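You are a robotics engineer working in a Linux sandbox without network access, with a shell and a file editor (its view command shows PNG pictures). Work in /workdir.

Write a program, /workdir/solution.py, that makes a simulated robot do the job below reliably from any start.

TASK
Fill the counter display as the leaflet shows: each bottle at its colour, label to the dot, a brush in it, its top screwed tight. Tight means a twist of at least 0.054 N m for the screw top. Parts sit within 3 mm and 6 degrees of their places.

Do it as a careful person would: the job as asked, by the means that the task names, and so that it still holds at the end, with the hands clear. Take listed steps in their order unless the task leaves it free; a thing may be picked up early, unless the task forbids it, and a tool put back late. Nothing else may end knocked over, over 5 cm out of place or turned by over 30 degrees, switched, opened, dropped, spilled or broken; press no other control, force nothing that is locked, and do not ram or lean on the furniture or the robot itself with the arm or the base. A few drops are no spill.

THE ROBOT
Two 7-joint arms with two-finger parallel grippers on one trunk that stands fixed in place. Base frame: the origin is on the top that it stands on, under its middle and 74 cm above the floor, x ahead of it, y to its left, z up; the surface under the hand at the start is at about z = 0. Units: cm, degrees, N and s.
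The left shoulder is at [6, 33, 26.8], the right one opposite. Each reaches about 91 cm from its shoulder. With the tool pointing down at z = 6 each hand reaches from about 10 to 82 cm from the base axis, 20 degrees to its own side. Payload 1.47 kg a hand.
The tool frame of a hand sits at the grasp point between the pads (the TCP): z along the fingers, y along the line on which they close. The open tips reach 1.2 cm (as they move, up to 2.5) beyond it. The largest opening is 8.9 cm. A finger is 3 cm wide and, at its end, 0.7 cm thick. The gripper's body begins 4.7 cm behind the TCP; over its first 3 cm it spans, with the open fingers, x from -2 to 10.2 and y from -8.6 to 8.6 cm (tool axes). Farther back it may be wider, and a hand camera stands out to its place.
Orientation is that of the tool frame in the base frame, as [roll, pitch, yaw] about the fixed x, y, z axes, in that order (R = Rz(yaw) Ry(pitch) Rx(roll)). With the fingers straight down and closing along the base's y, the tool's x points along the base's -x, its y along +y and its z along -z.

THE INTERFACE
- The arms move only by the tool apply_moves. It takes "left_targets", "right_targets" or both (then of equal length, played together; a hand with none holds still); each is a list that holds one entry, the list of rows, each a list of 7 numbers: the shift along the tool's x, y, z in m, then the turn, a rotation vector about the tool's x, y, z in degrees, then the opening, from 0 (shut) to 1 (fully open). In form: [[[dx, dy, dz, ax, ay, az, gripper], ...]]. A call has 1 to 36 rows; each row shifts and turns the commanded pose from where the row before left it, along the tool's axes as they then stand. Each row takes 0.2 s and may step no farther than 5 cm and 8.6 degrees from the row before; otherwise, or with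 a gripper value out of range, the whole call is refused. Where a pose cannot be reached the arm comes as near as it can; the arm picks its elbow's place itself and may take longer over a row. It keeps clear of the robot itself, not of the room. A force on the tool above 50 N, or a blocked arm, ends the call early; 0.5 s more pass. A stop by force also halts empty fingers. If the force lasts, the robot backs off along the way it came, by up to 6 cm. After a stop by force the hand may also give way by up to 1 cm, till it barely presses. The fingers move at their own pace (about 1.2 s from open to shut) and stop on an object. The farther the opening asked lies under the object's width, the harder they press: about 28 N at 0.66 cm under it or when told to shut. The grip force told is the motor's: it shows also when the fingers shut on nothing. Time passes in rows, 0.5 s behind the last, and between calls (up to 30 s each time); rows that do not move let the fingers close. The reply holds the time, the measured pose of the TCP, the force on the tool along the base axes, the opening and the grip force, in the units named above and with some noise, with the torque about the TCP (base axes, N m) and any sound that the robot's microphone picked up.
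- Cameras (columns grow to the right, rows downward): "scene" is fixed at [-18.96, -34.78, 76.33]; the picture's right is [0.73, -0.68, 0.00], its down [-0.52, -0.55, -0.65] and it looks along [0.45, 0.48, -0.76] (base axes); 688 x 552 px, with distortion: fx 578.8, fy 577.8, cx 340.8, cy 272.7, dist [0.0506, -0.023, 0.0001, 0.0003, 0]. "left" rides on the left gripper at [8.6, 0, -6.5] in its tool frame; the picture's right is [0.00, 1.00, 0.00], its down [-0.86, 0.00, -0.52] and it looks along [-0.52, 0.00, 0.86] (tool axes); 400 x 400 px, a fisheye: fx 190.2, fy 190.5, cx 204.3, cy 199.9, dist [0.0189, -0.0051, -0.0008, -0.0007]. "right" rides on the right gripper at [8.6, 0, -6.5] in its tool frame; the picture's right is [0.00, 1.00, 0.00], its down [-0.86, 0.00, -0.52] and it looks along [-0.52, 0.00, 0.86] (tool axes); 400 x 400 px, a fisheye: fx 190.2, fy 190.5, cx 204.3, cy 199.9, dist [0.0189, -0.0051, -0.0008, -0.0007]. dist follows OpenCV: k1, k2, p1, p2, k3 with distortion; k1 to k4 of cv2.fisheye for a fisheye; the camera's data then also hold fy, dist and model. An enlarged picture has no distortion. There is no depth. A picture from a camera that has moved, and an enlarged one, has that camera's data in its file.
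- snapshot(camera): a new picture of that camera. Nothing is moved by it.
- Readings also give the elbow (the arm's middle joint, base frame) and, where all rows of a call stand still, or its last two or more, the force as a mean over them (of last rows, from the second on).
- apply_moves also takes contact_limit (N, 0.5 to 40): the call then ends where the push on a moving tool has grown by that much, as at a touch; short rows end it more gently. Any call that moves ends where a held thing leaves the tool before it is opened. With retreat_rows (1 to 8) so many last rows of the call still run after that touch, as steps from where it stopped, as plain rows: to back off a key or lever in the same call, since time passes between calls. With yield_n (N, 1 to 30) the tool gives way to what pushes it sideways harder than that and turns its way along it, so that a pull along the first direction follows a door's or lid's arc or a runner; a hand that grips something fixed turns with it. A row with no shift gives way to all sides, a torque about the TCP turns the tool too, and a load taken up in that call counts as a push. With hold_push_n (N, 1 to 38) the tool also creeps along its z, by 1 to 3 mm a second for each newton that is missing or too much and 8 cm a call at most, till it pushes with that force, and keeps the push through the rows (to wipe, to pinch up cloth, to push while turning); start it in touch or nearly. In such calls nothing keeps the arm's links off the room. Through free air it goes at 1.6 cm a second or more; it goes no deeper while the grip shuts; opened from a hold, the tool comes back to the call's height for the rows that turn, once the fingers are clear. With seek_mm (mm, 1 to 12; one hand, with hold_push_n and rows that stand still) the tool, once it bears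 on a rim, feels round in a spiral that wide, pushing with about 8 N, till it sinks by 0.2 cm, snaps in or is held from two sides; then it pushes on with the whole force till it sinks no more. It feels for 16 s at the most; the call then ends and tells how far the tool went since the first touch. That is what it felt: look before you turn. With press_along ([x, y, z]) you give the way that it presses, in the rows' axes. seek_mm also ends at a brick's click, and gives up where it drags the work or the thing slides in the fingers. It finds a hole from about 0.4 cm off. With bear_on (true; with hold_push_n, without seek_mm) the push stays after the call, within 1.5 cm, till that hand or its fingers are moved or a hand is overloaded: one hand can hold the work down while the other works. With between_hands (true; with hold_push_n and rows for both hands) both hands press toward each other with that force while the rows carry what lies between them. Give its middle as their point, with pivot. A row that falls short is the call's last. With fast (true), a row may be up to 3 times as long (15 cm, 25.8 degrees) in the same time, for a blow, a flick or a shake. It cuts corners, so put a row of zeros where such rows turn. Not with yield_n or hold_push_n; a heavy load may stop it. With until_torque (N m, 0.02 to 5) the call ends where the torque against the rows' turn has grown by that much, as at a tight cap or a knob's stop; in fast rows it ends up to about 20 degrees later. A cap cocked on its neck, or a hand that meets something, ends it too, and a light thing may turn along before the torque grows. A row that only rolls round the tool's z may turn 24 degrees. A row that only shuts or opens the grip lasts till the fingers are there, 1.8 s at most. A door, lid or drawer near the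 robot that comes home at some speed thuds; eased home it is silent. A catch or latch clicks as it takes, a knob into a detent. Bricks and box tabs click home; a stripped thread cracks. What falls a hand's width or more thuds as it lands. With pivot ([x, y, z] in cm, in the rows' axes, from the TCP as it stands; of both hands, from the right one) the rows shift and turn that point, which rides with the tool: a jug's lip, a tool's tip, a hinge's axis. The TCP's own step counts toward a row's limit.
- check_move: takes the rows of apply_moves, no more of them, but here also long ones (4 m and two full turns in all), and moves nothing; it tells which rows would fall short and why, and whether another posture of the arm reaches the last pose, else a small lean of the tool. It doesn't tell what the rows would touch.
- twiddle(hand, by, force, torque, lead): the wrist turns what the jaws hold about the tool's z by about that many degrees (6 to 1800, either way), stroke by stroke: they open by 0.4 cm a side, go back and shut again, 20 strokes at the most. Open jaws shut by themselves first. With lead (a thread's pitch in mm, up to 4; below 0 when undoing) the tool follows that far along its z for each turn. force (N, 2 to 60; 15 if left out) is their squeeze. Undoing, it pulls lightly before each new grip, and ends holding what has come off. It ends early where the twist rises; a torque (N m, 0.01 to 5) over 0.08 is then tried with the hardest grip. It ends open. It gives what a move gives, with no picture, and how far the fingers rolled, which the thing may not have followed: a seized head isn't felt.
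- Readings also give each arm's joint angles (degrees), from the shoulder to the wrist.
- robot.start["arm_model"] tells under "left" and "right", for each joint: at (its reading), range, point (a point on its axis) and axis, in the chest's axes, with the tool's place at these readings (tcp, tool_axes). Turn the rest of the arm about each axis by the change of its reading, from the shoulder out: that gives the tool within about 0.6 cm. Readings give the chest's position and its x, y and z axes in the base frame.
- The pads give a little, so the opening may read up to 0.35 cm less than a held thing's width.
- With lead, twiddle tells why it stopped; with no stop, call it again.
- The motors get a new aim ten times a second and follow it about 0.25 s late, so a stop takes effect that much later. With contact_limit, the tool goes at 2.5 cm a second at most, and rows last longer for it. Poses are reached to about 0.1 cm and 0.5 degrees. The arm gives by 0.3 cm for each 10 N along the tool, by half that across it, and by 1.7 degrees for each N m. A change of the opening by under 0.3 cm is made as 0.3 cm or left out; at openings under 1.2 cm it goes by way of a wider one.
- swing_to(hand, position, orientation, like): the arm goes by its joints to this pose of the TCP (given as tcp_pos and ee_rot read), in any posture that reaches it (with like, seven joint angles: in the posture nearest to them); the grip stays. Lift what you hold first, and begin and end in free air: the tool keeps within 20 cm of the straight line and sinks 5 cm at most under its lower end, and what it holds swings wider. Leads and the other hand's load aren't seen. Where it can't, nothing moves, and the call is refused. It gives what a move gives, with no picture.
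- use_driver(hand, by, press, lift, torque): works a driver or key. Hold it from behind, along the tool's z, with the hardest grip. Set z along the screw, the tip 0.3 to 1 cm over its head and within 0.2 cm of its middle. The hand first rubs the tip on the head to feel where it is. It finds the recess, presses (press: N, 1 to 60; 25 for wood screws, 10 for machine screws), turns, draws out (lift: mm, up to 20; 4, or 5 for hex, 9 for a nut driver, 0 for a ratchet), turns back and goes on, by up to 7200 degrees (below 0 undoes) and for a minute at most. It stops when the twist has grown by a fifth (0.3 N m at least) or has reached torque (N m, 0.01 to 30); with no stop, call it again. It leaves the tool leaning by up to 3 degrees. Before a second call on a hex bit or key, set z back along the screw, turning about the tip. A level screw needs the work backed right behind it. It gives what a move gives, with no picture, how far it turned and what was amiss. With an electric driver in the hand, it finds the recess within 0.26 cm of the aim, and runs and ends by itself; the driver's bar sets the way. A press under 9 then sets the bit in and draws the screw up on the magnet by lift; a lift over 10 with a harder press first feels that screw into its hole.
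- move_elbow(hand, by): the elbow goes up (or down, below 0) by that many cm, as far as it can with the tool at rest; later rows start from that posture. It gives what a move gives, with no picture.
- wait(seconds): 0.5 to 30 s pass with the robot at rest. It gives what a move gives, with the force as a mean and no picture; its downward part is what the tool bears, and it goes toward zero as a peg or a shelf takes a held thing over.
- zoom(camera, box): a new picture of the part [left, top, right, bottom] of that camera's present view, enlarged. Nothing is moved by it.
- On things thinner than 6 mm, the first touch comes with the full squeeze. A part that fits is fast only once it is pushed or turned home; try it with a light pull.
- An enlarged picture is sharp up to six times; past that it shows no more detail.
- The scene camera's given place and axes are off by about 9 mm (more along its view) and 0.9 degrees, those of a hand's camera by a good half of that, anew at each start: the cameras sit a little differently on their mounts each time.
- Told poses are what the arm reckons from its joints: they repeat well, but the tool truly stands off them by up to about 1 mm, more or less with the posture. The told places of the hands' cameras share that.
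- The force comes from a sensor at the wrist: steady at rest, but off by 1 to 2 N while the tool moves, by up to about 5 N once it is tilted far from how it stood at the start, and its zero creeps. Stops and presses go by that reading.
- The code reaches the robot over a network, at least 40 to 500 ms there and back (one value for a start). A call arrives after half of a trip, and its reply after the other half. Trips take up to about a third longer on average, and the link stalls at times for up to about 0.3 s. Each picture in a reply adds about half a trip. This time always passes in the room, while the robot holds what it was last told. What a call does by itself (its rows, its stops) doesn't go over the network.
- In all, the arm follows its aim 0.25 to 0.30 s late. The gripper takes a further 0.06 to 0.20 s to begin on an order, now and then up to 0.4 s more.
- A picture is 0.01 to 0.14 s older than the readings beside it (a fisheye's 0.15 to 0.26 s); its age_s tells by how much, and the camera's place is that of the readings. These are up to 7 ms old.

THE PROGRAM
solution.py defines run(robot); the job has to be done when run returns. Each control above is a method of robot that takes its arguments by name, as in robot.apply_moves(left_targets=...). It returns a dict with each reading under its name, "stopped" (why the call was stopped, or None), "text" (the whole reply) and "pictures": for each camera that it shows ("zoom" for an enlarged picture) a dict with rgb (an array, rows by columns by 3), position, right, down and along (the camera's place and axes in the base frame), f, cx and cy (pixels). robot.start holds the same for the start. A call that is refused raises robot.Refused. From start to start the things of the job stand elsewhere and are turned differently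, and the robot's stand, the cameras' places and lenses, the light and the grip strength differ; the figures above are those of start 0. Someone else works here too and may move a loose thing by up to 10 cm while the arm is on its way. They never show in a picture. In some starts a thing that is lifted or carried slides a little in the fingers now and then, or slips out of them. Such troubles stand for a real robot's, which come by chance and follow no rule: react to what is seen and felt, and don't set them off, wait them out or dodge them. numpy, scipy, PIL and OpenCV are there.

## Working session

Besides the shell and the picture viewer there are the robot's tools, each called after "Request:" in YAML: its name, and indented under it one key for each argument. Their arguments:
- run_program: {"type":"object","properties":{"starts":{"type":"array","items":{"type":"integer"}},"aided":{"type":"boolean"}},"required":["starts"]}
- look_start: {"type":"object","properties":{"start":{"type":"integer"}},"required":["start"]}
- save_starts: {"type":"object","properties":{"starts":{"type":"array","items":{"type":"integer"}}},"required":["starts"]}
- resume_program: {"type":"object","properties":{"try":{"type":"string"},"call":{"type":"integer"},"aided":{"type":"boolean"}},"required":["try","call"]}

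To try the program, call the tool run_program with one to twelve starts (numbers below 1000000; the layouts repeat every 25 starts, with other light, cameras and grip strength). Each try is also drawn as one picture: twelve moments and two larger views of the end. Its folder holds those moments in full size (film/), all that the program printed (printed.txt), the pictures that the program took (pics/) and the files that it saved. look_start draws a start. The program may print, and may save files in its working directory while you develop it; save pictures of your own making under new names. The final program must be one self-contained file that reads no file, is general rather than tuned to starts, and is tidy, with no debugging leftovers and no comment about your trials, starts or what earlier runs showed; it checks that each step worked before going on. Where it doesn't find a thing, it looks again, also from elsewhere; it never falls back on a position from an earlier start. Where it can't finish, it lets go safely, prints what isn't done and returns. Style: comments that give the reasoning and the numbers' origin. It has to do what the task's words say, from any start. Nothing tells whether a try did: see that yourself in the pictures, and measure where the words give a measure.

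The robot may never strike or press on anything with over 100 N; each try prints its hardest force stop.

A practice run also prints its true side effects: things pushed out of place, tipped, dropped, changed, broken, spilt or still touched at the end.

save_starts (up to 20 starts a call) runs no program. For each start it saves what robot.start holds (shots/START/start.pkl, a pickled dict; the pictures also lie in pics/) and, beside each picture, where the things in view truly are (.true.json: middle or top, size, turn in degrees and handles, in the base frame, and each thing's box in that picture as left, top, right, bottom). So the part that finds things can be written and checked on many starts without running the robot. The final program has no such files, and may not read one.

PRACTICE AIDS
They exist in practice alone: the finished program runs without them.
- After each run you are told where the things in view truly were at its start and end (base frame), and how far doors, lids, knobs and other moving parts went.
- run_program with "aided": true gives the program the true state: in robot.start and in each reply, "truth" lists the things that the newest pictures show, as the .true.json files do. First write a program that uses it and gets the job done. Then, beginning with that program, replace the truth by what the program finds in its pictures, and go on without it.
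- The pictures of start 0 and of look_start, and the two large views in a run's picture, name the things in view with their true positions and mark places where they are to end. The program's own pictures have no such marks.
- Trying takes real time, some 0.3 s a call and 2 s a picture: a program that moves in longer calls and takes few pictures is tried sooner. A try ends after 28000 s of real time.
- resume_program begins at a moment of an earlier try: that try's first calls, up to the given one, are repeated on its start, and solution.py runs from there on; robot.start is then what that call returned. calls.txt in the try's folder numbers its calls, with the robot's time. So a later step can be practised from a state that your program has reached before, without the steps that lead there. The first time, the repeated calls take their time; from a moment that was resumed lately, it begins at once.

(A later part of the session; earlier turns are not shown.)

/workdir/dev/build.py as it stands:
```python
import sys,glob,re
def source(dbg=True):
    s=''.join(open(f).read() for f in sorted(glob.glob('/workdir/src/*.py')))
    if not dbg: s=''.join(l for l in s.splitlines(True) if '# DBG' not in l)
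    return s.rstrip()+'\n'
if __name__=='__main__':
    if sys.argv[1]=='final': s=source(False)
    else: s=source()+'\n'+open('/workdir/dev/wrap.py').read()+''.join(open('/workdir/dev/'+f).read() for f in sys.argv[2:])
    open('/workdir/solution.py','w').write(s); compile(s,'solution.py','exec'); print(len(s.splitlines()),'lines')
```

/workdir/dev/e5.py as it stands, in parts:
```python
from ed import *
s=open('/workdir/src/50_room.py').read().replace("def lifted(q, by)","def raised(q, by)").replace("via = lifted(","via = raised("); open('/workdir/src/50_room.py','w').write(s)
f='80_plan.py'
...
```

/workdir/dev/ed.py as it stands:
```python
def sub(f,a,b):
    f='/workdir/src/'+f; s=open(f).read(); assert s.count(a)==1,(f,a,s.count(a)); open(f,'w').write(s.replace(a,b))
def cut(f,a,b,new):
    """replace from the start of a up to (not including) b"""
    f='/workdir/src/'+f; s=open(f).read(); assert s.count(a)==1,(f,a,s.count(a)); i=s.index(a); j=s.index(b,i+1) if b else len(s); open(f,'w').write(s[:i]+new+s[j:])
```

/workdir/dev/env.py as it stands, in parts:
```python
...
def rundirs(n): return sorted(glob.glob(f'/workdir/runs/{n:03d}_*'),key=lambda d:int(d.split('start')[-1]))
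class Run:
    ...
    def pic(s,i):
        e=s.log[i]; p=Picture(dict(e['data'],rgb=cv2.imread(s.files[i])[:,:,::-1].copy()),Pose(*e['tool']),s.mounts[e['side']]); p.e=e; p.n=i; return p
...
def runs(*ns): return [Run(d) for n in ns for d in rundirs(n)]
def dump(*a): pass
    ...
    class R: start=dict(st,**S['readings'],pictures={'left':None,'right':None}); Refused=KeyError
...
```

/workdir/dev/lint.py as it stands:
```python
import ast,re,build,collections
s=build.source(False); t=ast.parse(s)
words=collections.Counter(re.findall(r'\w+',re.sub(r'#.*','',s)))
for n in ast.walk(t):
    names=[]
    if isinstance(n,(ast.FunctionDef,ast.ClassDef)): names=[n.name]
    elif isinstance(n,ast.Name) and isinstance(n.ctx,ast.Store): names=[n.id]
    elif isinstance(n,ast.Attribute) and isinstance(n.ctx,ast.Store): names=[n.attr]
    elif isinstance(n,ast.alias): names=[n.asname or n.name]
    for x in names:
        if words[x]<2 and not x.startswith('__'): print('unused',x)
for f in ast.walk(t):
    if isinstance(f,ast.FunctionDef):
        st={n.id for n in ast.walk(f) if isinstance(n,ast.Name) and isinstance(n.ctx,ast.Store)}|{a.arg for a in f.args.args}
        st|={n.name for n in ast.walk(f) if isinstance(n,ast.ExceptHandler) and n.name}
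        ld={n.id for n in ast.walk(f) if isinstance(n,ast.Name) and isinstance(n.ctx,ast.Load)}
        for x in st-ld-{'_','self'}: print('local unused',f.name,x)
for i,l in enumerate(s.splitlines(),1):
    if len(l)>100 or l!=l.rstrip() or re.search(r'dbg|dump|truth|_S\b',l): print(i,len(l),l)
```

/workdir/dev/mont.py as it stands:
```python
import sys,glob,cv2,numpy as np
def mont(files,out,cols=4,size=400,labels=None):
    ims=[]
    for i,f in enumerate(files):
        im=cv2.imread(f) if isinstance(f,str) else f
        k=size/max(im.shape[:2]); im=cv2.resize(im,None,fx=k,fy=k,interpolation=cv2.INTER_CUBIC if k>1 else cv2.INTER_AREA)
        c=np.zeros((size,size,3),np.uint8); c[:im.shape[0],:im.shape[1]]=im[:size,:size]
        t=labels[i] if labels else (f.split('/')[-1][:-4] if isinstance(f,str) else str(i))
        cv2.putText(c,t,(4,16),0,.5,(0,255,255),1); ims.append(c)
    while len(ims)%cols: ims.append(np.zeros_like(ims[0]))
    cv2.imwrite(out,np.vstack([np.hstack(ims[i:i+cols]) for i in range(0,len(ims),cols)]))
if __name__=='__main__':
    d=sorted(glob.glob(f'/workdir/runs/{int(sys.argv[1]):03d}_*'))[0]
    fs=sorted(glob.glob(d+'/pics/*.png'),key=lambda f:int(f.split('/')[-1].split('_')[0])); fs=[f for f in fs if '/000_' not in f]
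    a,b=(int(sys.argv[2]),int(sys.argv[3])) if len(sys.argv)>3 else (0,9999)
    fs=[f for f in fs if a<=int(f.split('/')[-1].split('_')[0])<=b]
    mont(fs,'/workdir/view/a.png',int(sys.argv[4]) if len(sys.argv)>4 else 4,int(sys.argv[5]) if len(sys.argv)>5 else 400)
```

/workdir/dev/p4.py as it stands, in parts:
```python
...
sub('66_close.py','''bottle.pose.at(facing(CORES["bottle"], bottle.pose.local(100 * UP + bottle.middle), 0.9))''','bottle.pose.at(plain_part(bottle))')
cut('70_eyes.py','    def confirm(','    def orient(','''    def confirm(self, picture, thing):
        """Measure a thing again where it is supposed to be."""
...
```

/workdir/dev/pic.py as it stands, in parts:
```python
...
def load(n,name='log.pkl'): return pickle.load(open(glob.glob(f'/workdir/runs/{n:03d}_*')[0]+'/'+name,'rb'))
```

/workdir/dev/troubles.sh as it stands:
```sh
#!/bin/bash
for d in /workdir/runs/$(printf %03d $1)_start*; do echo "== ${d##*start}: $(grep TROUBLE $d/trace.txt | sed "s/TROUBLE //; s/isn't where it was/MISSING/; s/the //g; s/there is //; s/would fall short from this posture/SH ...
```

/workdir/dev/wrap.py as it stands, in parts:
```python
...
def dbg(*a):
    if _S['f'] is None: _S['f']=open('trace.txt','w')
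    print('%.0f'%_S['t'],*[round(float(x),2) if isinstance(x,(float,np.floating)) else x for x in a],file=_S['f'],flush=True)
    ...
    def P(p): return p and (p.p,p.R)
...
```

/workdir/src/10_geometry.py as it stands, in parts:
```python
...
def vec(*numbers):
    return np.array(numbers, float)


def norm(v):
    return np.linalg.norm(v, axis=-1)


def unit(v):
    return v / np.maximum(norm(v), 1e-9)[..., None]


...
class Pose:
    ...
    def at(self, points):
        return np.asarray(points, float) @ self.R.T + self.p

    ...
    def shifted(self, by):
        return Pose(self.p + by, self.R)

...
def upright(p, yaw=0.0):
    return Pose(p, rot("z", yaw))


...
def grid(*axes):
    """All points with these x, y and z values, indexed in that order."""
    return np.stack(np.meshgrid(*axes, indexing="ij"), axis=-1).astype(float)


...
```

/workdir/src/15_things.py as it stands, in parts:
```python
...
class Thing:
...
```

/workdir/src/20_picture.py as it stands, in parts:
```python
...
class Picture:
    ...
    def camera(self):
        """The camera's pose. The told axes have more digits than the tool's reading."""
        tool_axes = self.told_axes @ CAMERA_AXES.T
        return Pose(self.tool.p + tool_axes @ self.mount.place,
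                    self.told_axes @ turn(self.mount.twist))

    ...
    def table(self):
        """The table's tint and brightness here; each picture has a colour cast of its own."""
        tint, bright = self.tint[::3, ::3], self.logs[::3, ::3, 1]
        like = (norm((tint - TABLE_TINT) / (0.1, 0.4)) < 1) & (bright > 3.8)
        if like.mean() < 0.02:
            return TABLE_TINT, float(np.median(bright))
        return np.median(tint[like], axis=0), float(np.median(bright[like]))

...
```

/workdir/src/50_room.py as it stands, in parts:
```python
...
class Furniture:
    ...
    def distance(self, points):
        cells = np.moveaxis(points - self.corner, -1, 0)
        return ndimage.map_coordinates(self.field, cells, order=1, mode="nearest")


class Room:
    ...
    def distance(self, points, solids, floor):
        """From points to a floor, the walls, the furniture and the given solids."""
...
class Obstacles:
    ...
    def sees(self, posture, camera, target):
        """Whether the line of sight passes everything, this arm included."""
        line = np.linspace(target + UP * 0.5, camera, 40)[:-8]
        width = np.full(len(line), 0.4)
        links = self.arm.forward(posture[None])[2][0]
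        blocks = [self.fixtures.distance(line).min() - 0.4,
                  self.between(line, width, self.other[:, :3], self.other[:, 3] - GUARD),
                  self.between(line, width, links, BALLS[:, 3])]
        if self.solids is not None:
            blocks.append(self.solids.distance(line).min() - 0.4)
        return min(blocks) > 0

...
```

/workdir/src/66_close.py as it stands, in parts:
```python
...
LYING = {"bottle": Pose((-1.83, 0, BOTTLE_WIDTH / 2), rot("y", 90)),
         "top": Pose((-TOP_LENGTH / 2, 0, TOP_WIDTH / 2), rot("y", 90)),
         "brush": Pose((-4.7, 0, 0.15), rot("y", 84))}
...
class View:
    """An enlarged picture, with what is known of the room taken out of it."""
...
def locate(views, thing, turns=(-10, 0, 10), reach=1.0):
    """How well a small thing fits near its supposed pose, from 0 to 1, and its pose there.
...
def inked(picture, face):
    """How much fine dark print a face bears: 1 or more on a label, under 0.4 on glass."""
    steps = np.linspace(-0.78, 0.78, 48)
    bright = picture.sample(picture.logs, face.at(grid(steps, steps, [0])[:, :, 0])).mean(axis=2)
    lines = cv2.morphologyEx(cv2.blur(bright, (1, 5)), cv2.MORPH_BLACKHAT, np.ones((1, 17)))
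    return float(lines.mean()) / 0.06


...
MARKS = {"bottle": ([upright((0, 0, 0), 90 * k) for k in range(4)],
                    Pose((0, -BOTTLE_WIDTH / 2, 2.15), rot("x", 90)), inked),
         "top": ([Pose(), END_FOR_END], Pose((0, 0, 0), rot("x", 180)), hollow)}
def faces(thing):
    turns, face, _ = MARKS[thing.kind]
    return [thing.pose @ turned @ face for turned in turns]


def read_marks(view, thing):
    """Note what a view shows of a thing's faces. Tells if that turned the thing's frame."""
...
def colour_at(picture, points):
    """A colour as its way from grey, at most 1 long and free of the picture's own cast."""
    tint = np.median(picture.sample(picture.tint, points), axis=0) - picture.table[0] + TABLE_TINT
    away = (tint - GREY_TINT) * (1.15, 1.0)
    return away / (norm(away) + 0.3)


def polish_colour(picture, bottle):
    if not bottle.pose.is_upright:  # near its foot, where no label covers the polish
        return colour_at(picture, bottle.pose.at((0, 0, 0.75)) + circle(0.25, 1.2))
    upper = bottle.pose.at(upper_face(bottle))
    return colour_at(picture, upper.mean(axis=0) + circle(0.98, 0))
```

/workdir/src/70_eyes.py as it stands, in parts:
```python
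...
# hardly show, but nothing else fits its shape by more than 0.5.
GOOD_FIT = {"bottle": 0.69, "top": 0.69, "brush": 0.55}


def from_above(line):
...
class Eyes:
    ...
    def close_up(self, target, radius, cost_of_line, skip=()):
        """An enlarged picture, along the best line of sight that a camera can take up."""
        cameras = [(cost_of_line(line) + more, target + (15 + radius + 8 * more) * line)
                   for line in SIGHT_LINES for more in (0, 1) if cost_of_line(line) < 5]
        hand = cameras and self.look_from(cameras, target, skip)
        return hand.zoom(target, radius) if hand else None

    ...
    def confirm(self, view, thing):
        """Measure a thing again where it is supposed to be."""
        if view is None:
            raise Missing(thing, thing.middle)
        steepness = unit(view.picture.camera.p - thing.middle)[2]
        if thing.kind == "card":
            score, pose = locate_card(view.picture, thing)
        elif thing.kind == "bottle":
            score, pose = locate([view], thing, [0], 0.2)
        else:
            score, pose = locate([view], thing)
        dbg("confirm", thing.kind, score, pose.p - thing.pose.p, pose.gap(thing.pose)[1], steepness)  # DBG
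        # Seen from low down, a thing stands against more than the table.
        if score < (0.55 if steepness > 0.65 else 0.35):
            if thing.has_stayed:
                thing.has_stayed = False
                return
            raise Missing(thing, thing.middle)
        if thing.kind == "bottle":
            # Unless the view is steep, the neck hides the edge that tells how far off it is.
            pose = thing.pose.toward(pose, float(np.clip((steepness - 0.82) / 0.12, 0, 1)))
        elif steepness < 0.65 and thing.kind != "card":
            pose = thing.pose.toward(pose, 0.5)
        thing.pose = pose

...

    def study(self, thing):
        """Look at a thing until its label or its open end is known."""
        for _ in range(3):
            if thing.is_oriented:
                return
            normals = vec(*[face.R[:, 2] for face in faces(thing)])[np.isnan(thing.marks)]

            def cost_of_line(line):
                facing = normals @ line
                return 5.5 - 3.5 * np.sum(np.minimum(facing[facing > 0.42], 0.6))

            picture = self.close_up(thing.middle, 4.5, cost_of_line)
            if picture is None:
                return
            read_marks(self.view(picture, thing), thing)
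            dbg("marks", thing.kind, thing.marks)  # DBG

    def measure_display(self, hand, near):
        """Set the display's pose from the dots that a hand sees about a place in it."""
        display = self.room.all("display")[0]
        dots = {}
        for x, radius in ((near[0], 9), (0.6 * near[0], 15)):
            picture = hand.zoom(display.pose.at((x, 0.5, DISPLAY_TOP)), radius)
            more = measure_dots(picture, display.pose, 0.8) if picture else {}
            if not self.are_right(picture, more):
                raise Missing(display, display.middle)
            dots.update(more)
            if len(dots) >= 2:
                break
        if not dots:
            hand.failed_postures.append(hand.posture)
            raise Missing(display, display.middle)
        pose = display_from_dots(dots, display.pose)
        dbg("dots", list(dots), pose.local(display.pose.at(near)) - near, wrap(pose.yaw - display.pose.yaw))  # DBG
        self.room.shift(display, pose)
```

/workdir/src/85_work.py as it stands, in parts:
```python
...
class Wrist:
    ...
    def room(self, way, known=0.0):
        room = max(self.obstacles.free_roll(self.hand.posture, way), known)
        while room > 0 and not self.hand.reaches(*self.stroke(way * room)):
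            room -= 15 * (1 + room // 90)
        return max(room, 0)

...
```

```bash
cd /workdir/dev; cat > face1.py <<'EOF'
from env import *
from multiprocessing import Pool
def job(d):
    try: r=Run(d)
    except Exception as e: return []
    out=[]
    for i,e in enumerate(r.log):
        who=e['tag'] if e['tag']!='close_up' else e['up']
        if who not in('study','take','examine') or not e['truth'] or not e['args']: continue
        if e['load']: continue
        tgt=vec(*e['args'][0])
        T=[t for t in e['truth'] if t['name']=='square bottle' and norm((vec(*t['centre'])-tgt)[:2])<1.2 and t['tilt']<5]
        if not T:
            # hidden: use an earlier truth
            T=[t for f in r.log[max(0,i-3):i] for t in f['truth'] or [] if t['name']=='square bottle' and norm((vec(*t['centre'])-tgt)[:2])<0.5 and t['tilt']<5][-1:]
            hidden=1
        else: hidden=0
        if not T: continue
        t=T[0]; c=vec(*t['centre'])
        if c[2]>3: continue
        b=Thing('bottle',upright(c*(1,1,0),t['yaw'])); p=r.pic(i); v=View(p,[])
        score,pose=locate([v],b,[0],0.2)
        top=polish_colour(p,b)
        for k,f in enumerate(faces(b)):
            facing=unit(p.camera.p-f.p)@f.R[:,2]
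            if facing>0.33:
                s=np.linspace(-0.6,0.6,7); col=colour_at(p,f.at(grid(s,s,[0]).reshape(-1,3)))
                out.append((r.n,i,who,hidden,k,facing,inked(p,f),score,norm(col-top),*top,*col))
    return out
if __name__=='__main__':
    D=[d for n in map(int,sys.argv[1:]) for d in rundirs(n)]
    with Pool(6) as P: R=[x for o in P.map(job,D) for x in o]
    pickle.dump(R,open('face1.pkl','wb'))
    A=np.array([x[3:] for x in R]); print(len(A))
    for name,m in(('label',A[:,1]==0),('blank',A[:,1]!=0)):
        for j,n in((3,'ink'),(4,'score'),(5,'dcol')): print(name,m.sum(),n,np.percentile(A[m,j],[0,0.5,2,10,50,90,98,99.5,100]))
    for x in R:
        if x[3] or (x[4]==0 and x[6]<1.2) or (x[4]!=0 and (x[6]>0.5 or x[8]>0.35)) or x[7]<0.5: print(x[:5],np.array(x[5:]))
EOF
nproc; time python3 face1.py 61 64 66 | head -70
```

```text
2
546
label 165 ink [0.06 0.62 1.67 1.83 2.31 2.91 3.36 3.65 3.79]
label 165 score [0.   0.35 0.56 0.71 0.82 0.89 0.91 0.91 0.91]
label 165 dcol [0.03 0.08 0.13 0.19 0.63 0.88 1.   1.02 1.03]
blank 381 ink [0.02 0.02 0.03 0.05 0.11 0.28 0.46 0.52 0.57]
blank 381 score [-0.    0.    0.26  0.65  0.8   0.89  0.92  0.92  0.93]
blank 381 dcol [0.01 0.01 0.03 0.07 0.19 0.55 0.73 0.8  0.85]
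(412, 71, 'study', 0, 1) [ 0.53  0.07  0.92  0.52 -0.68 -0.29 -0.18 -0.43]
(412, 72, 'study', 0, 2) [ 0.53  0.06  0.89  0.62 -0.55 -0.33  0.06 -0.4 ]
(413, 64, 'take', 0, 1) [ 0.9   0.39  0.43  0.36  0.3  -0.52  0.46 -0.2 ]
(413, 84, 'study', 0, 3) [0.49 0.23 0.78 0.39 0.25 0.29 0.33 0.67]
(413, 89, 'study', 0, 2) [ 0.52  0.16  0.88  0.71 -0.52 -0.33  0.19 -0.35]
(413, 90, 'study', 0, 3) [ 0.5   0.1   0.91  0.42 -0.54 -0.3  -0.14 -0.45]
(413, 91, 'study', 0, 1) [ 0.53  0.08  0.81  0.6  -0.64 -0.31 -0.04 -0.43]
(413, 117, 'take', 0, 0) [ 0.9   2.89  0.43  0.33  0.57 -0.05  0.27  0.08]
(414, 65, 'study', 0, 1) [ 0.53  0.12  0.8   0.75 -0.65 -0.31  0.1  -0.37]
(414, 66, 'study', 0, 2) [ 0.53  0.11  0.9   0.71 -0.59 -0.32  0.12 -0.38]
(414, 68, 'take', 0, 3) [ 0.42  0.07  0.83  0.66 -0.59 -0.31  0.06 -0.42]
(415, 69, 'take', 1, 1) [ 0.42  0.03  0.    0.01  0.4  -0.18  0.39 -0.17]
(415, 91, 'study', 0, 3) [0.49 0.07 0.11 0.01 0.17 0.63 0.18 0.64]
(415, 93, 'take', 0, 1) [ 0.9   0.2   0.41  0.03 -0.03  0.76 -0.    0.79]
(415, 102, 'take', 0, 2) [ 0.66  0.08  0.87  0.55 -0.63 -0.32 -0.1  -0.44]
(416, 77, 'study', 0, 2) [ 0.52  0.06  0.91  0.53 -0.66 -0.29 -0.15 -0.42]
(416, 78, 'study', 0, 3) [ 0.53  0.08  0.89  0.65 -0.64 -0.31  0.01 -0.43]
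(417, 84, 'study', 0, 2) [ 0.52  0.12  0.88  0.73 -0.61 -0.27  0.1  -0.39]
(417, 86, 'take', 0, 3) [ 0.66  0.06  0.7   0.44 -0.57 -0.06 -0.35 -0.45]
(418, 56, 'study', 0, 2) [ 0.52  0.2   0.75  0.4   0.22 -0.37  0.46 -0.69]
(418, 87, 'take', 0, 1) [ 0.42  0.06  0.88  0.67 -0.56 -0.26  0.1  -0.39]
(419, 75, 'take', 0, 3) [ 0.44  0.05  0.83  0.45 -0.69 -0.28 -0.27 -0.45]
(420, 53, 'take', 0, 3) [ 0.41  0.07  0.76  0.36  0.06  0.1   0.36 -0.07]
(420, 60, 'take', 0, 2) [ 0.89  0.17  0.36  0.05 -0.05  0.76  0.    0.76]
(420, 64, 'study', 0, 2) [ 0.52  0.17  0.89  0.6  -0.58 -0.31  0.01 -0.4 ]
(420, 65, 'study', 0, 3) [ 0.5   0.13  0.56  0.75 -0.62 -0.31  0.13 -0.39]
(420, 67, 'take', 0, 3) [ 0.89  0.06  0.3   0.29 -0.47 -0.31 -0.22 -0.44]
(420, 72, 'take', 0, 3) [0.89 0.5  0.57 0.2  0.17 0.59 0.36 0.57]
(420, 94, 'study', 0, 3) [ 0.51  0.14  0.53  0.73 -0.61 -0.31  0.11 -0.41]
(420, 95, 'study', 0, 2) [ 0.52  0.17  0.91  0.58 -0.58 -0.31 -0.01 -0.41]
(420, 97, 'take', 0, 3) [ 0.89  0.06  0.33  0.29 -0.47 -0.31 -0.21 -0.44]
(420, 100, 'take', 0, 3) [ 0.42  0.03  0.87  0.53 -0.58 -0.27 -0.08 -0.45]
(421, 78, 'study', 0, 1) [ 0.52  0.11  0.84  0.42 -0.65 -0.28 -0.26 -0.44]
(421, 79, 'study', 0, 2) [ 0.54  0.13  0.89  0.64 -0.57 -0.32  0.06 -0.42]
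(421, 80, 'study', 0, 3) [ 0.51  0.15  0.92  0.61 -0.65 -0.27 -0.06 -0.44]
(421, 81, 'take', 0, 3) [ 0.43  0.09  0.9   0.77 -0.64 -0.27  0.11 -0.4 ]
(422, 77, 'study', 0, 3) [ 0.52  0.13  0.89  0.69 -0.65 -0.31  0.03 -0.4 ]
(422, 92, 'take', 1, 2) [ 0.4   0.07  0.    0.01  0.39 -0.18  0.4  -0.17]
(423, 89, 'take', 0, 1) [ 0.67  0.19  0.83  0.42 -0.62 -0.23 -0.25 -0.44]
(423, 92, 'take', 0, 3) [ 0.43  0.12  0.86  0.56 -0.59 -0.3  -0.05 -0.45]
(426, 59, 'take', 0, 2) [ 0.39  0.05  0.9   0.74 -0.6  -0.29  0.13 -0.39]
(428, 70, 'study', 0, 3) [ 0.53  0.1   0.84  0.56 -0.65 -0.3  -0.1  -0.42]
(429, 83, 'take', 0, 3) [ 0.43  0.04  0.8   0.79 -0.59 -0.31  0.2  -0.36]
(430, 74, 'take', 0, 3) [0.91 0.55 0.31 0.21 0.14 0.62 0.35 0.61]
(430, 82, 'study', 0, 3) [ 0.52  0.06  0.81  0.66 -0.59 -0.33  0.06 -0.41]
(430, 83, 'study', 0, 2) [ 0.52  0.05  0.88  0.52 -0.65 -0.3  -0.16 -0.45]
(430, 85, 'take', 0, 3) [ 0.68  0.05  0.64  0.45 -0.61 -0.33 -0.17 -0.44]
(430, 99, 'take', 0, 3) [0.91 0.57 0.3  0.21 0.15 0.62 0.35 0.61]
(431, 74, 'take', 0, 2) [0.66 0.51 0.65 0.18 0.17 0.67 0.33 0.6 ]
(431, 75, 'study', 0, 0) [0.47 0.74 0.58 0.64 0.16 0.65 0.13 0.01]
(431, 81, 'study', 0, 3) [ 0.53  0.09  0.87  0.64 -0.57 -0.33  0.07 -0.41]
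(431, 82, 'study', 0, 2) [ 0.52  0.09  0.91  0.55 -0.62 -0.31 -0.08 -0.44]
(431, 83, 'study', 0, 1) [ 0.53  0.08  0.88  0.41 -0.64 -0.29 -0.27 -0.45]
(431, 84, 'take', 0, 1) [ 0.42  0.05  0.89  0.59 -0.67 -0.29 -0.1  -0.45]
(431, 87, 'take', 0, 3) [ 0.43  0.09  0.9   0.45 -0.6  -0.3  -0.18 -0.45]
(431, 93, 'take', 0, 1) [ 0.43  0.18  0.76  0.53  0.08 -0.26  0.58 -0.1 ]
(432, 67, 'take', 0, 1) [ 0.52  0.04  0.2   0.3   0.02  0.07  0.31 -0.01]
(432, 69, 'study', 0, 2) [ 0.52  0.08  0.89  0.62 -0.55 -0.32  0.06 -0.4 ]
(432, 70, 'study', 0, 3) [ 0.53  0.07  0.85  0.38 -0.55 -0.3  -0.2  -0.44]
(432, 93, 'study', 0, 1) [ 0.52  0.05  0.49  0.29  0.01  0.06  0.3  -0.01]
(432, 95, 'take', 0, 1) [ 0.52  0.05  0.2   0.31  0.02  0.07  0.31 -0.02]
(433, 55, 'take', 0, 1) [ 0.45  0.19  0.81  0.85  0.12 -0.17  0.31  0.67]
(433, 73, 'take', 1, 1) [ 0.45  0.03  0.    0.02  0.36 -0.17  0.38 -0.17]
real	0m9.201s
user	0m16.908s
sys	0m1.083s
```

```bash
cd /workdir/dev; cat > face2.py <<'EOF'
from env import *
R=pickle.load(open('face1.pkl','rb'))
S=[x for x in R if x[2]!='take']
A=np.array([x[3:] for x in S]); print(len(S), np.percentile(A[:,4],[0,1,2,5,10,50]))
odd=[x for x in S if x[7]<0.6 or (x[4]==0 and x[6]<1.5)]+[x for x in R if x[2]=='take' and x[4]==0 and x[6]<1.5]
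RR={r.n:r for r in runs(61,64,66)}
for x in odd: print(x[:5],np.array(x[5:8]))
mont([RR[x[0]].files[x[1]] for x in odd][:18],'/workdir/view/a.png',6,230,['%d %d f%d i%.2f s%.2f'%(x[0],x[1],x[4],x[6],x[7]) for x in odd])
EOF
python3 face2.py
```

```text
378 [0.   0.5  0.54 0.61 0.71 0.81]
(412, 54, 'study', 0, 0) [0.52 1.44 0.88]
(413, 58, 'study', 0, 0) [0.45 2.16 0.57]
(413, 106, 'study', 0, 1) [0.49 0.35 0.56]
(413, 107, 'study', 0, 0) [0.44 2.35 0.59]
(415, 90, 'study', 0, 1) [0.53 0.07 0.54]
(415, 91, 'study', 0, 3) [0.49 0.07 0.11]
(417, 52, 'study', 0, 3) [0.51 0.11 0.56]
(419, 68, 'study', 0, 0) [0.51 2.62 0.55]
(420, 65, 'study', 0, 3) [0.5  0.13 0.56]
(420, 94, 'study', 0, 3) [0.51 0.14 0.53]
(431, 75, 'study', 0, 0) [0.47 0.74 0.58]
(432, 77, 'study', 0, 3) [0.52 0.09 0.54]
(432, 93, 'study', 0, 1) [0.52 0.05 0.49]
(435, 94, 'study', 0, 2) [0.4  0.05 0.51]
(435, 102, 'study', 0, 1) [0.52 0.02 0.03]
(438, 57, 'study', 0, 1) [0.49 0.16 0.53]
(438, 58, 'study', 0, 0) [0.44 2.43 0.59]
(450, 66, 'study', 0, 0) [0.5  0.06 0.  ]
```

View /workdir/view/a.png

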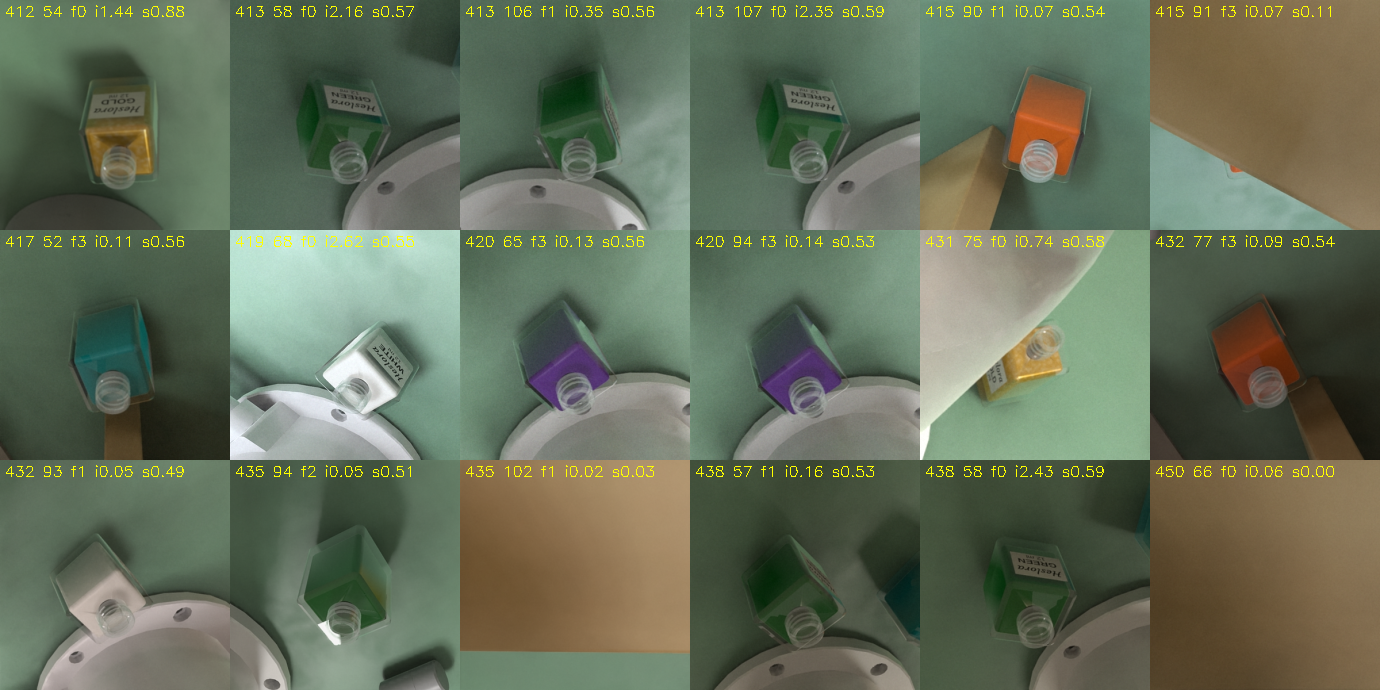

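```bash
cd /workdir/dev; grep -n "\.sees(" ../src/*.py; cat > e1.py <<'EOF'
from ed import *
cut('70_eyes.py','    def study(self, thing):','    def measure_display(self, hand, near):','''    def study(self, thing):
        """Look at a thing from new sides until its label or its open end shows.

        Only where no camera gets to the last face is that taken to be the marked one.
        """
        tried = []
        while thing.kind in MARKS and not thing.marks[0] >= 1 and len(tried) < 7:
            unseen = np.isnan(thing.marks)
            normals = vec(*[face.R[:, 2] for face in faces(thing)])[unseen | ~unseen.any()]

            def cost_of_line(line):
                facing = normals @ line
                return (5.5 - 3.5 * np.sum(np.minimum(facing[facing > 0.42], 0.6))
                        + 5 * any(line @ earlier > 0.97 for earlier in tried))

            view = self.view(self.close_up(thing.middle, 4.5, cost_of_line), thing)
            if view is None:
                return
            tried.append(unit(view.picture.camera.p - thing.middle))
            # Whatever hides the thing would pass for a blank face.
            if locate([view], thing, [0], 0.2)[0] > POOREST_FIT:
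                read_marks(view, thing)
            dbg("marks", thing.kind, thing.marks)  # DBG

''')
sub('70_eyes.py','''"brush": 0.55}
''','''"brush": 0.55}
POOREST_FIT = 0.35      # seen from low down, a thing stands against more than the table
''')
sub('70_eyes.py','''        # Seen from low down, a thing stands against more than the table.
        if score < (0.55 if steepness > 0.65 else 0.35):''','''        if score < (0.55 if steepness > 0.65 else POOREST_FIT):''')
sub('50_room.py','''        blocks = [self.fixtures.distance(line).min() - 0.4,
''','''        # Low down, a thing that isn't known yet may itself count as furniture.
        blocks = [self.room.furniture.distance(line[line[:, 2] > 8]).min(initial=1) + 0.5,
                  self.fixtures.distance(line).min() - 0.4,
''')
EOF
python3 e1.py; cat ed.py; cat few.py full.py few6.py; grep -h "marks top" ../runs/06[14]*/trace.txt | awk '{$1="";print}' | sort | uniq -c | sort -rn | head -40
```

```text
../src/70_eyes.py:44:                if not sight or screens[hand].sees(posture, pose.at(hand.mount.place), target):
def sub(f,a,b):
    f='/workdir/src/'+f; s=open(f).read(); assert s.count(a)==1,(f,a,s.count(a)); open(f,'w').write(s.replace(a,b))
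def cut(f,a,b,new):
    """replace from the start of a up to (not including) b"""
    f='/workdir/src/'+f; s=open(f).read(); assert s.count(a)==1,(f,a,s.count(a)); i=s.index(a); j=s.index(b,i+1) if b else len(s); open(f,'w').write(s[:i]+new+s[j:])

def _few(**counts):
    def do(self):
        self.finder.look_round(); dump(self,'seen'); _S['few']=True; _S['job']=self
        for kind,n in counts.items():
            if kind=='top' and _S.get('upright_first'):
                for t in self.room.all('top'): t.troubles=-1*t.pose.is_upright
            STEPS[kind]=n; self.step(kind)
    Job.do=do
def _truth(name,near):
    T=[t for t in _S['truth'] or [] if t['name']==name]
    return min(T,key=lambda t:norm(vec(*t['centre'])-near),default=None)
def report(job):
    D=_truth('counter display',vec(0,0,0))
    if not D: return
    P=upright(vec(*D['centre'])*(1,1,0),D['yaw']); d=job.room.all('display')[0].pose
    if abs(wrap(P.yaw-d.yaw))>90: P=P@upright((0,0,0),180)
    P=P@Pose((0,-3.3,0))
    for name,y in (('square bottle',3.2),('bottle brush insert',3.2),('screw top',3.2),('header card',7.42)):
        out=[]
        for t in _S['truth']:
            c=P.local(t['centre'])
            if t['name']==name and abs(c[0])<16 and -2<c[1]<9: out.append('(%.1f %.1f z%.1f y%d t%d)'%((c[0]%5-2.5) if y<5 else c[0],c[1]-y,c[2],wrap(t['yaw']-D['yaw']),t['tilt']))
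        dbg('REPORT',name,*out)
_wd=Job.withdraw
def wd(self):
    _wd(self); d=self.room.all('display')[0]
    self.eyes.close_up(d.pose.at((0,3,5)),17,lambda v: abs(v[2]-.64)*4+3+3*v@d.pose.R[:,1],self.room.things)
    report(self); _wd(self)
Job.withdraw=wd
_few(bottle=6)
      7  marks top [ nan 0.03]
      7  marks top [ nan 0.01]
      5  marks top [nan -0.]
      5  marks top [ nan -0.01]
      4  marks top [nan 0.1]
      3  marks top [nan 0.]
      3  marks top [ nan 0.07]
      3  marks top [ nan 0.06]
      3  marks top [ nan 0.04]
      3  marks top [ nan 0.02]
      2  marks top [2.35 nan]
      2  marks top [2.3 nan]
      2  marks top [2.09 nan]
      2  marks top [2.04 nan]
      2  marks top [1.22 nan]
      2  marks top [ nan 0.05]
      2  marks top [ nan -0.02]
      1  marks top [nan 0.2]
      1  marks top [2.78 nan]
      1  marks top [2.69 nan]
      1  marks top [2.64 nan]
      1  marks top [2.58 nan]
      1  marks top [2.57 nan]
      1  marks top [2.54 nan]
      1  marks top [2.53 nan]
      1  marks top [2.51 nan]
      1  marks top [2.5 nan]
      1  marks top [2.38 nan]
      1  marks top [2.33 nan]
      1  marks top [2.31 nan]
      1  marks top [2.28 nan]
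      1  marks top [2.27 nan]
      1  marks top [2.26 nan]
      1  marks top [2.23 nan]
      1  marks top [2.22 nan]
      1  marks top [2.21 nan]
      1  marks top [2.19 nan]
      1  marks top [2.15 nan]
      1  marks top [2.12 nan]
      1  marks top [2.1 nan]
```

```bash
cd /workdir/dev; cat > e1.py <<'EOF'
from ed import *
sub('70_eyes.py','''            if locate([view], thing, [0], 0.2)[0] > POOREST_FIT:
                read_marks(view, thing)
            dbg("marks", thing.kind, thing.marks)  # DBG''','''            if locate([view], thing)[0] > POOREST_FIT:
                read_marks(view, thing)
            dbg("marks", thing.kind, thing.marks, locate([view], thing)[0])  # DBG''')
EOF
python3 e1.py; cat > face3.py <<'EOF'
from env import *
RR={r.n:r for r in runs(61,64,66)}
for n,i in((415,91),(435,102),(450,66),(431,75),(432,93)):
    r=RR[n]; tgt=vec(*r.log[i]['args'][0]); T=[t for f in r.log[i-3:i+1] for t in f['truth'] or [] if t['name']=='square bottle' and norm((vec(*t['centre'])-tgt)[:2])<0.8]
    t=T[-1]; b=Thing('bottle',upright(vec(*t['centre'])*(1,1,0),t['yaw'])); print(n,i,locate([View(r.pic(i),[])],b)[0])
EOF
python3 face3.py; python3 build.py dev few.py full.py; python3 lint.py
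```

```text
415 91 0.11390615999698639
435 102 0.3522925756631359
450 66 3.207242116332054e-08
431 75 0.5803767740726471
432 93 0.5013840208450953
3256 lines
unused run
```

Request:
run_program:
  starts: [450,415,435,431]
  aided: true

```text
start 450: the program ran to its end; ended at 1723 s after 967 calls; force stops 0; side effects: none; picture: runs/067_start450/film.png
truly, at the start (base frame, cm): counter display middle [27.3, 20.8, 1.1], turned -135.0 degrees; square bottle middle [25.1, 67.1, 2.5], turned -108.0 degrees; bottle brush insert middle [19.5, -2.2, 3.4], turned -57.0 degrees; square bottle middle [0.5, -14.2, 2.5], turned -24.0 degrees; bottle brush insert middle [21.4, -5.2, 3.4], turned -57.0 degrees; square bottle middle [38.0, 52.0, 2.5], turned -110.0 degrees; bottle brush insert middle [23.3, -8.1, 3.4], turned -57.0 degrees; square bottle middle [11.9, 56.5, 2.5], turned -119.0 degrees; bottle brush insert middle [22.9, -0.1, 3.4], turned -57.0 degrees; square bottle middle [43.8, 57.1, 2.5], turned 94.0 degrees; bottle brush insert middle [24.7, -3.0, 3.4], turned -57.0 degrees; square bottle middle [17.6, -14.8, 2.5], turned -111.0 degrees; bottle brush insert middle [26.6, -6.0, 3.4], turned -57.0 degrees; header card middle [37.8, -7.3, 6.1], turned -87.0 degrees; screw top middle [13.1, 43.3, 1.7], turned -76.0 degrees; screw top middle [21.2, 50.8, 1.0], turned 136.0 degrees
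truly, at the end (base frame, cm): counter display middle [27.3, 20.8, 1.1], turned -135.0 degrees; square bottle middle [36.2, 29.6, 3.7], turned -135.0 degrees; square bottle middle [32.6, 26.0, 3.7], turned -135.0 degrees; square bottle middle [29.1, 22.5, 3.7], turned -135.0 degrees; square bottle middle [25.5, 19.0, 3.7], turned -135.0 degrees; square bottle middle [21.9, 15.5, 3.7], turned -135.0 degrees; square bottle middle [18.4, 12.0, 3.7], turned -135.0 degrees; header card middle [30.2, 17.9, 6.3], turned -136.0 degrees; screw top middle [25.5, 19.0, 6.7], turned -149.0 degrees; screw top middle [18.4, 12.0, 6.7], turned -102.0 degrees; screw top middle [36.2, 29.6, 6.7], turned 109.0 degrees; screw top middle [29.1, 22.5, 6.7], turned -82.0 degrees; screw top middle [32.6, 26.0, 6.7], turned -61.0 degrees; screw top middle [21.9, 15.5, 6.7], turned -84.0 degrees
The display is filled.

start 415: the program ran to its end; ended at 1799 s after 1103 calls; force stops 0; side effects: none; picture: runs/067_start415/film.png
truly, at the start (base frame, cm): counter display middle [21.5, -21.1, 1.1], turned -90.0 degrees; square bottle middle [9.5, 18.5, 2.5], turned -177.0 degrees; bottle brush insert middle [22.7, -43.8, 3.4], turned -84.0 degrees; square bottle middle [15.8, -48.8, 2.5], turned 5.0 degrees; bottle brush insert middle [23.0, -47.3, 3.4], turned -84.0 degrees; square bottle middle [45.3, 8.0, 2.5], turned -140.0 degrees; bottle brush insert middle [23.4, -50.8, 3.4], turned -84.0 degrees; square bottle middle [21.7, 16.8, 2.5], turned -85.0 degrees; bottle brush insert middle [26.6, -43.4, 3.4], turned -84.0 degrees; square bottle middle [36.1, 11.0, 2.5], turned -144.0 degrees; bottle brush insert middle [27.0, -46.9, 3.4], turned -84.0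 degrees; square bottle middle [20.6, -57.5, 2.5], turned -69.0 degrees; bottle brush insert middle [27.4, -50.4, 3.4], turned -84.0 degrees; header card middle [36.1, -46.5, 6.1], turned -84.0 degrees; screw top middle [6.5, -6.1, 1.0], turned 16.0 degrees; screw top middle [17.3, 0.0, 1.7], turned -120.0 degrees
truly, at the end (base frame, cm): counter display middle [21.6, -21.1, 1.1], turned -90.0 degrees; square bottle middle [21.6, -8.6, 3.7], turned -89.0 degrees; bottle brush insert middle [21.6, -8.6, 4.5], turned 11.0 degrees; square bottle middle [21.6, -13.6, 3.7], turned -89.0 degrees; bottle brush insert middle [21.6, -18.6, 4.5], turned -83.0 degrees; square bottle middle [21.6, -18.6, 3.7], turned -89.0 degrees; bottle brush insert middle [21.5, -28.6, 4.5], turned -53.0 degrees; square bottle middle [21.5, -23.6, 3.7], turned -89.0 degrees; bottle brush insert middle [21.6, -13.6, 4.5], turned -90.0 degrees; square bottle middle [21.5, -28.6, 3.7], turned -89.0 degrees; bottle brush insert middle [21.5, -23.6, 4.5], turned -23.0 degrees; square bottle middle [21.5, -33.6, 3.7], turned -89.0 degrees; bottle brush insert middle [21.5, -33.6, 4.5], turned -23.0 degrees; header card middle [25.8, -21.2, 6.3], turned -90.0 degrees; screw top middle [21.5, -23.6, 6.7], turned -39.0 degrees; screw top middle [21.6, -13.6, 6.7], turned -146.0 degrees
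The display is filled.

start 435: the program ran to its end; ended at 2183 s after 1243 calls; force stops 0; side effects: none; picture: runs/067_start435/film.png
truly, at the start (base frame, cm): counter display middle [18.9, 8.9, 1.1], turned -89.0 degrees; square bottle middle [11.8, 47.5, 2.5], turned 19.0 degrees; bottle brush insert middle [18.2, -16.1, 3.4], turned -69.0 degrees; square bottle middle [7.6, -21.1, 2.5], turned -91.0 degrees; bottle brush insert middle [19.5, -19.4, 3.4], turned -69.0 degrees; square bottle middle [36.8, 40.1, 2.5], turned -50.0 degrees; bottle brush insert middle [20.7, -22.7, 3.4], turned -69.0 degrees; square bottle middle [20.2, 39.8, 2.5], turned -147.0 degrees; bottle brush insert middle [21.9, -14.7, 3.4], turned -69.0 degrees; square bottle middle [42.7, 42.1, 2.5], turned 26.0 degrees; bottle brush insert middle [23.2, -17.9, 3.4], turned -69.0 degrees; square bottle middle [19.5, -34.9, 2.5], turned 119.0 degrees; bottle brush insert middle [24.5, -21.2, 3.4], turned -69.0 degrees; header card middle [37.7, -8.8, 6.1], turned -94.0 degrees; screw top middle [4.9, 21.4, 1.0], turned -41.0 degrees; screw top middle [19.1, 32.7, 1.0], turned -149.0 degrees
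truly, at the end (base frame, cm): counter display middle [18.9, 8.9, 1.1], turned -89.0 degrees; square bottle middle [18.6, 21.5, 3.7], turned -88.0 degrees; bottle brush insert middle [18.7, 16.4, 4.5], turned -59.0 degrees; square bottle middle [18.7, 16.5, 3.7], turned -88.0 degrees; square bottle middle [18.9, 11.5, 3.7], turned -88.0 degrees; square bottle middle [19.0, 6.4, 3.7], turned -88.0 degrees; square bottle middle [19.1, 1.5, 3.7], turned -88.0 degrees; square bottle middle [19.2, -3.5, 3.7], turned -88.0 degrees; header card middle [23.1, 9.1, 6.3], turned -89.0 degrees; screw top middle [18.9, 11.5, 6.7], turned 176.0 degrees; screw top middle [18.7, 16.5, 6.7], turned -117.0 degrees; screw top middle [19.0, 6.4, 6.7], turned -111.0 degrees; screw top middle [18.6, 21.5, 6.7], turned 28.0 degrees; screw top middle [19.1, 1.5, 6.7], turned -79.0 degrees; screw top middle [19.2, -3.5, 6.7], turned -69.0 degrees
The display is filled.

start 431: the program ran to its end; ended at 1776 s after 1134 calls; force stops 0; side effects: none; picture: runs/067_start431/film.png
truly, at the start (base frame, cm): counter display middle [15.8, -8.5, 1.1], turned -90.0 degrees; square bottle middle [36.6, 23.6, 2.5], turned 53.0 degrees; bottle brush insert middle [20.8, -28.9, 3.4], turned -95.0 degrees; square bottle middle [14.2, -44.9, 2.5], turned 100.0 degrees; bottle brush insert middle [20.5, -32.4, 3.4], turned -95.0 degrees; square bottle middle [29.6, 16.1, 2.5], turned -104.0 degrees; bottle brush insert middle [20.2, -35.9, 3.4], turned -95.0 degrees; square bottle middle [13.2, 25.0, 2.5], turned -138.0 degrees; bottle brush insert middle [24.8, -29.3, 3.4], turned -95.0 degrees; square bottle middle [29.0, 29.3, 2.5], turned 63.0 degrees; bottle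 brush insert middle [24.5, -32.8, 3.4], turned -95.0 degrees; square bottle middle [31.6, -42.4, 2.5], turned -114.0 degrees; bottle brush insert middle [24.1, -36.3, 3.4], turned -95.0 degrees; header card middle [35.0, -26.1, 6.1], turned -84.0 degrees; screw top middle [9.4, 13.0, 1.0], turned -80.0 degrees; screw top middle [6.1, 6.3, 1.7], turned -122.0 degrees
truly, at the end (base frame, cm): counter display middle [15.8, -8.5, 1.1], turned -90.0 degrees; square bottle middle [15.9, 4.0, 3.7], turned -90.0 degrees; bottle brush insert middle [15.9, 3.9, 4.5], turned -65.0 degrees; square bottle middle [15.9, -1.0, 3.7], turned -89.0 degrees; bottle brush insert middle [15.8, -6.0, 4.5], turned -94.0 degrees; square bottle middle [15.9, -6.0, 3.7], turned -90.0 degrees; bottle brush insert middle [15.8, -16.1, 4.5], turned 173.0 degrees; square bottle middle [15.8, -11.0, 3.7], turned -89.0 degrees; bottle brush insert middle [15.9, -1.0, 4.5], turned -98.0 degrees; square bottle middle [15.8, -16.0, 3.7], turned -89.0 degrees; bottle brush insert middle [15.8, -11.0, 4.5], turned -156.0 degrees; square bottle middle [15.8, -21.1, 3.7], turned -89.0 degrees; bottle brush insert middle [15.8, -21.1, 4.5], turned -95.0 degrees; header card middle [20.0, -8.5, 6.3], turned -90.0 degrees; screw top middle [15.9, -6.0, 6.7], turned -15.0 degrees; screw top middle [15.9, 4.0, 6.7], turned -115.0 degrees
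The display is filled.
```

```bash
cd /workdir/dev; grep -h "marks top" ../runs/067*/trace.txt | head -40; grep "marks bottle" ../runs/067_start450/trace.txt;  grep -c "marks" ../runs/067*/trace.txt; W=200 ./troubles.sh 67
cat > face4.py <<'EOF'
from env import *
out=[]
for r in runs(67,64):
    for i,e in enumerate(r.log):
        if e['up']!='study' or not e['truth']: continue
        tgt=vec(*e['args'][0]); T=[t for t in e['truth'] if t['name']=='screw top' and norm((vec(*t['centre'])-tgt)[:2])<1.0 and t['tilt']>45]
        if not T: continue
        v=View(r.pic(i),[]); 
        s,p=locate([v],Thing('top',LYING['top'].shifted(tgt*(1,1,0))),range(0,180,10),1.0)
        mid=Thing('top',p).middle; b=Thing('top',p.shifted((tgt-mid)*(1,1,0)))
        out.append((locate([v],b,[0],0.2)[0],locate([v],b)[0],norm((tgt-mid)[:2])))
print(len(out)); print(np.percentile(out,[0,2,10,50,90,100],axis=0))
EOF
python3 face4.py
```

```text
873 marks top [ nan 0.07] 0.91
881 marks top [1.59 0.07] 0.87
1230 marks top [ nan 0.04] 0.94
1236 marks top [1.86 0.04] 0.89
1413 marks top [ nan 0.18] 0.9
1417 marks top [1.4  0.18] 0.95
1571 marks top [2.38  nan] 0.92
1143 marks top [1.01  nan] 0.94
1294 marks top [ nan 0.06] 0.84
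1298 marks top [2.21 0.06] 0.89
1547 marks top [  nan -0.02] 0.89
1552 marks top [ 1.69 -0.02] 0.91
1350 marks top [ nan 0.04] 0.88
1359 marks top [1.31 0.04] 0.88
1500 marks top [1.75  nan] 0.87
1791 marks top [ nan 0.05] 0.67
1796 marks top [1.21 0.05] 0.93
1924 marks top [ nan 0.01] 0.85
1934 marks top [2.18 0.01] 0.86
778 marks top [ nan 0.08] 0.74
784 marks top [1.14 0.08] 0.95
914 marks top [1.43  nan] 0.87
1349 marks top [2.48  nan] 0.89
1518 marks top [2.18  nan] 0.89
227 marks bottle [ nan  nan  nan 0.07] 0.74
234 marks bottle [2.45 0.07  nan  nan] 0.91
282 marks bottle [2.51  nan  nan  nan] 0.88
327 marks bottle [ nan  nan  nan 0.13] 0.75
331 marks bottle [ nan  nan 0.2  0.13] 0.8
335 marks bottle [ nan 0.2  0.13 0.12] 0.7
378 marks bottle [nan nan nan 0.1] 0.91
381 marks bottle [ nan  nan 0.06 0.1 ] 0.85
387 marks bottle [ nan 0.06 0.1  0.15] 0.88
395 marks bottle [2.09 0.06 0.1  0.15] 0.9
431 marks bottle [ nan 0.24  nan  nan] 0.86
435 marks bottle [2.31  nan  nan 0.24] 0.9
475 marks bottle [2.45  nan  nan  nan] 0.73
../runs/067_start415/trace.txt:24
../runs/067_start431/trace.txt:28
../runs/067_start435/trace.txt:28
../runs/067_start450/trace.txt:18
== 415: 
== 431: 209 a bottle MISSING;334,
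== 435: 525 a bottle MISSING;550,735,775,
== 450: 
30
[[0.8  0.8  0.03]
 [0.83 0.83 0.03]
 [0.86 0.86 0.03]
 [0.9  0.9  0.08]
 [0.94 0.94 0.14]
 [0.95 0.95 0.19]]
```

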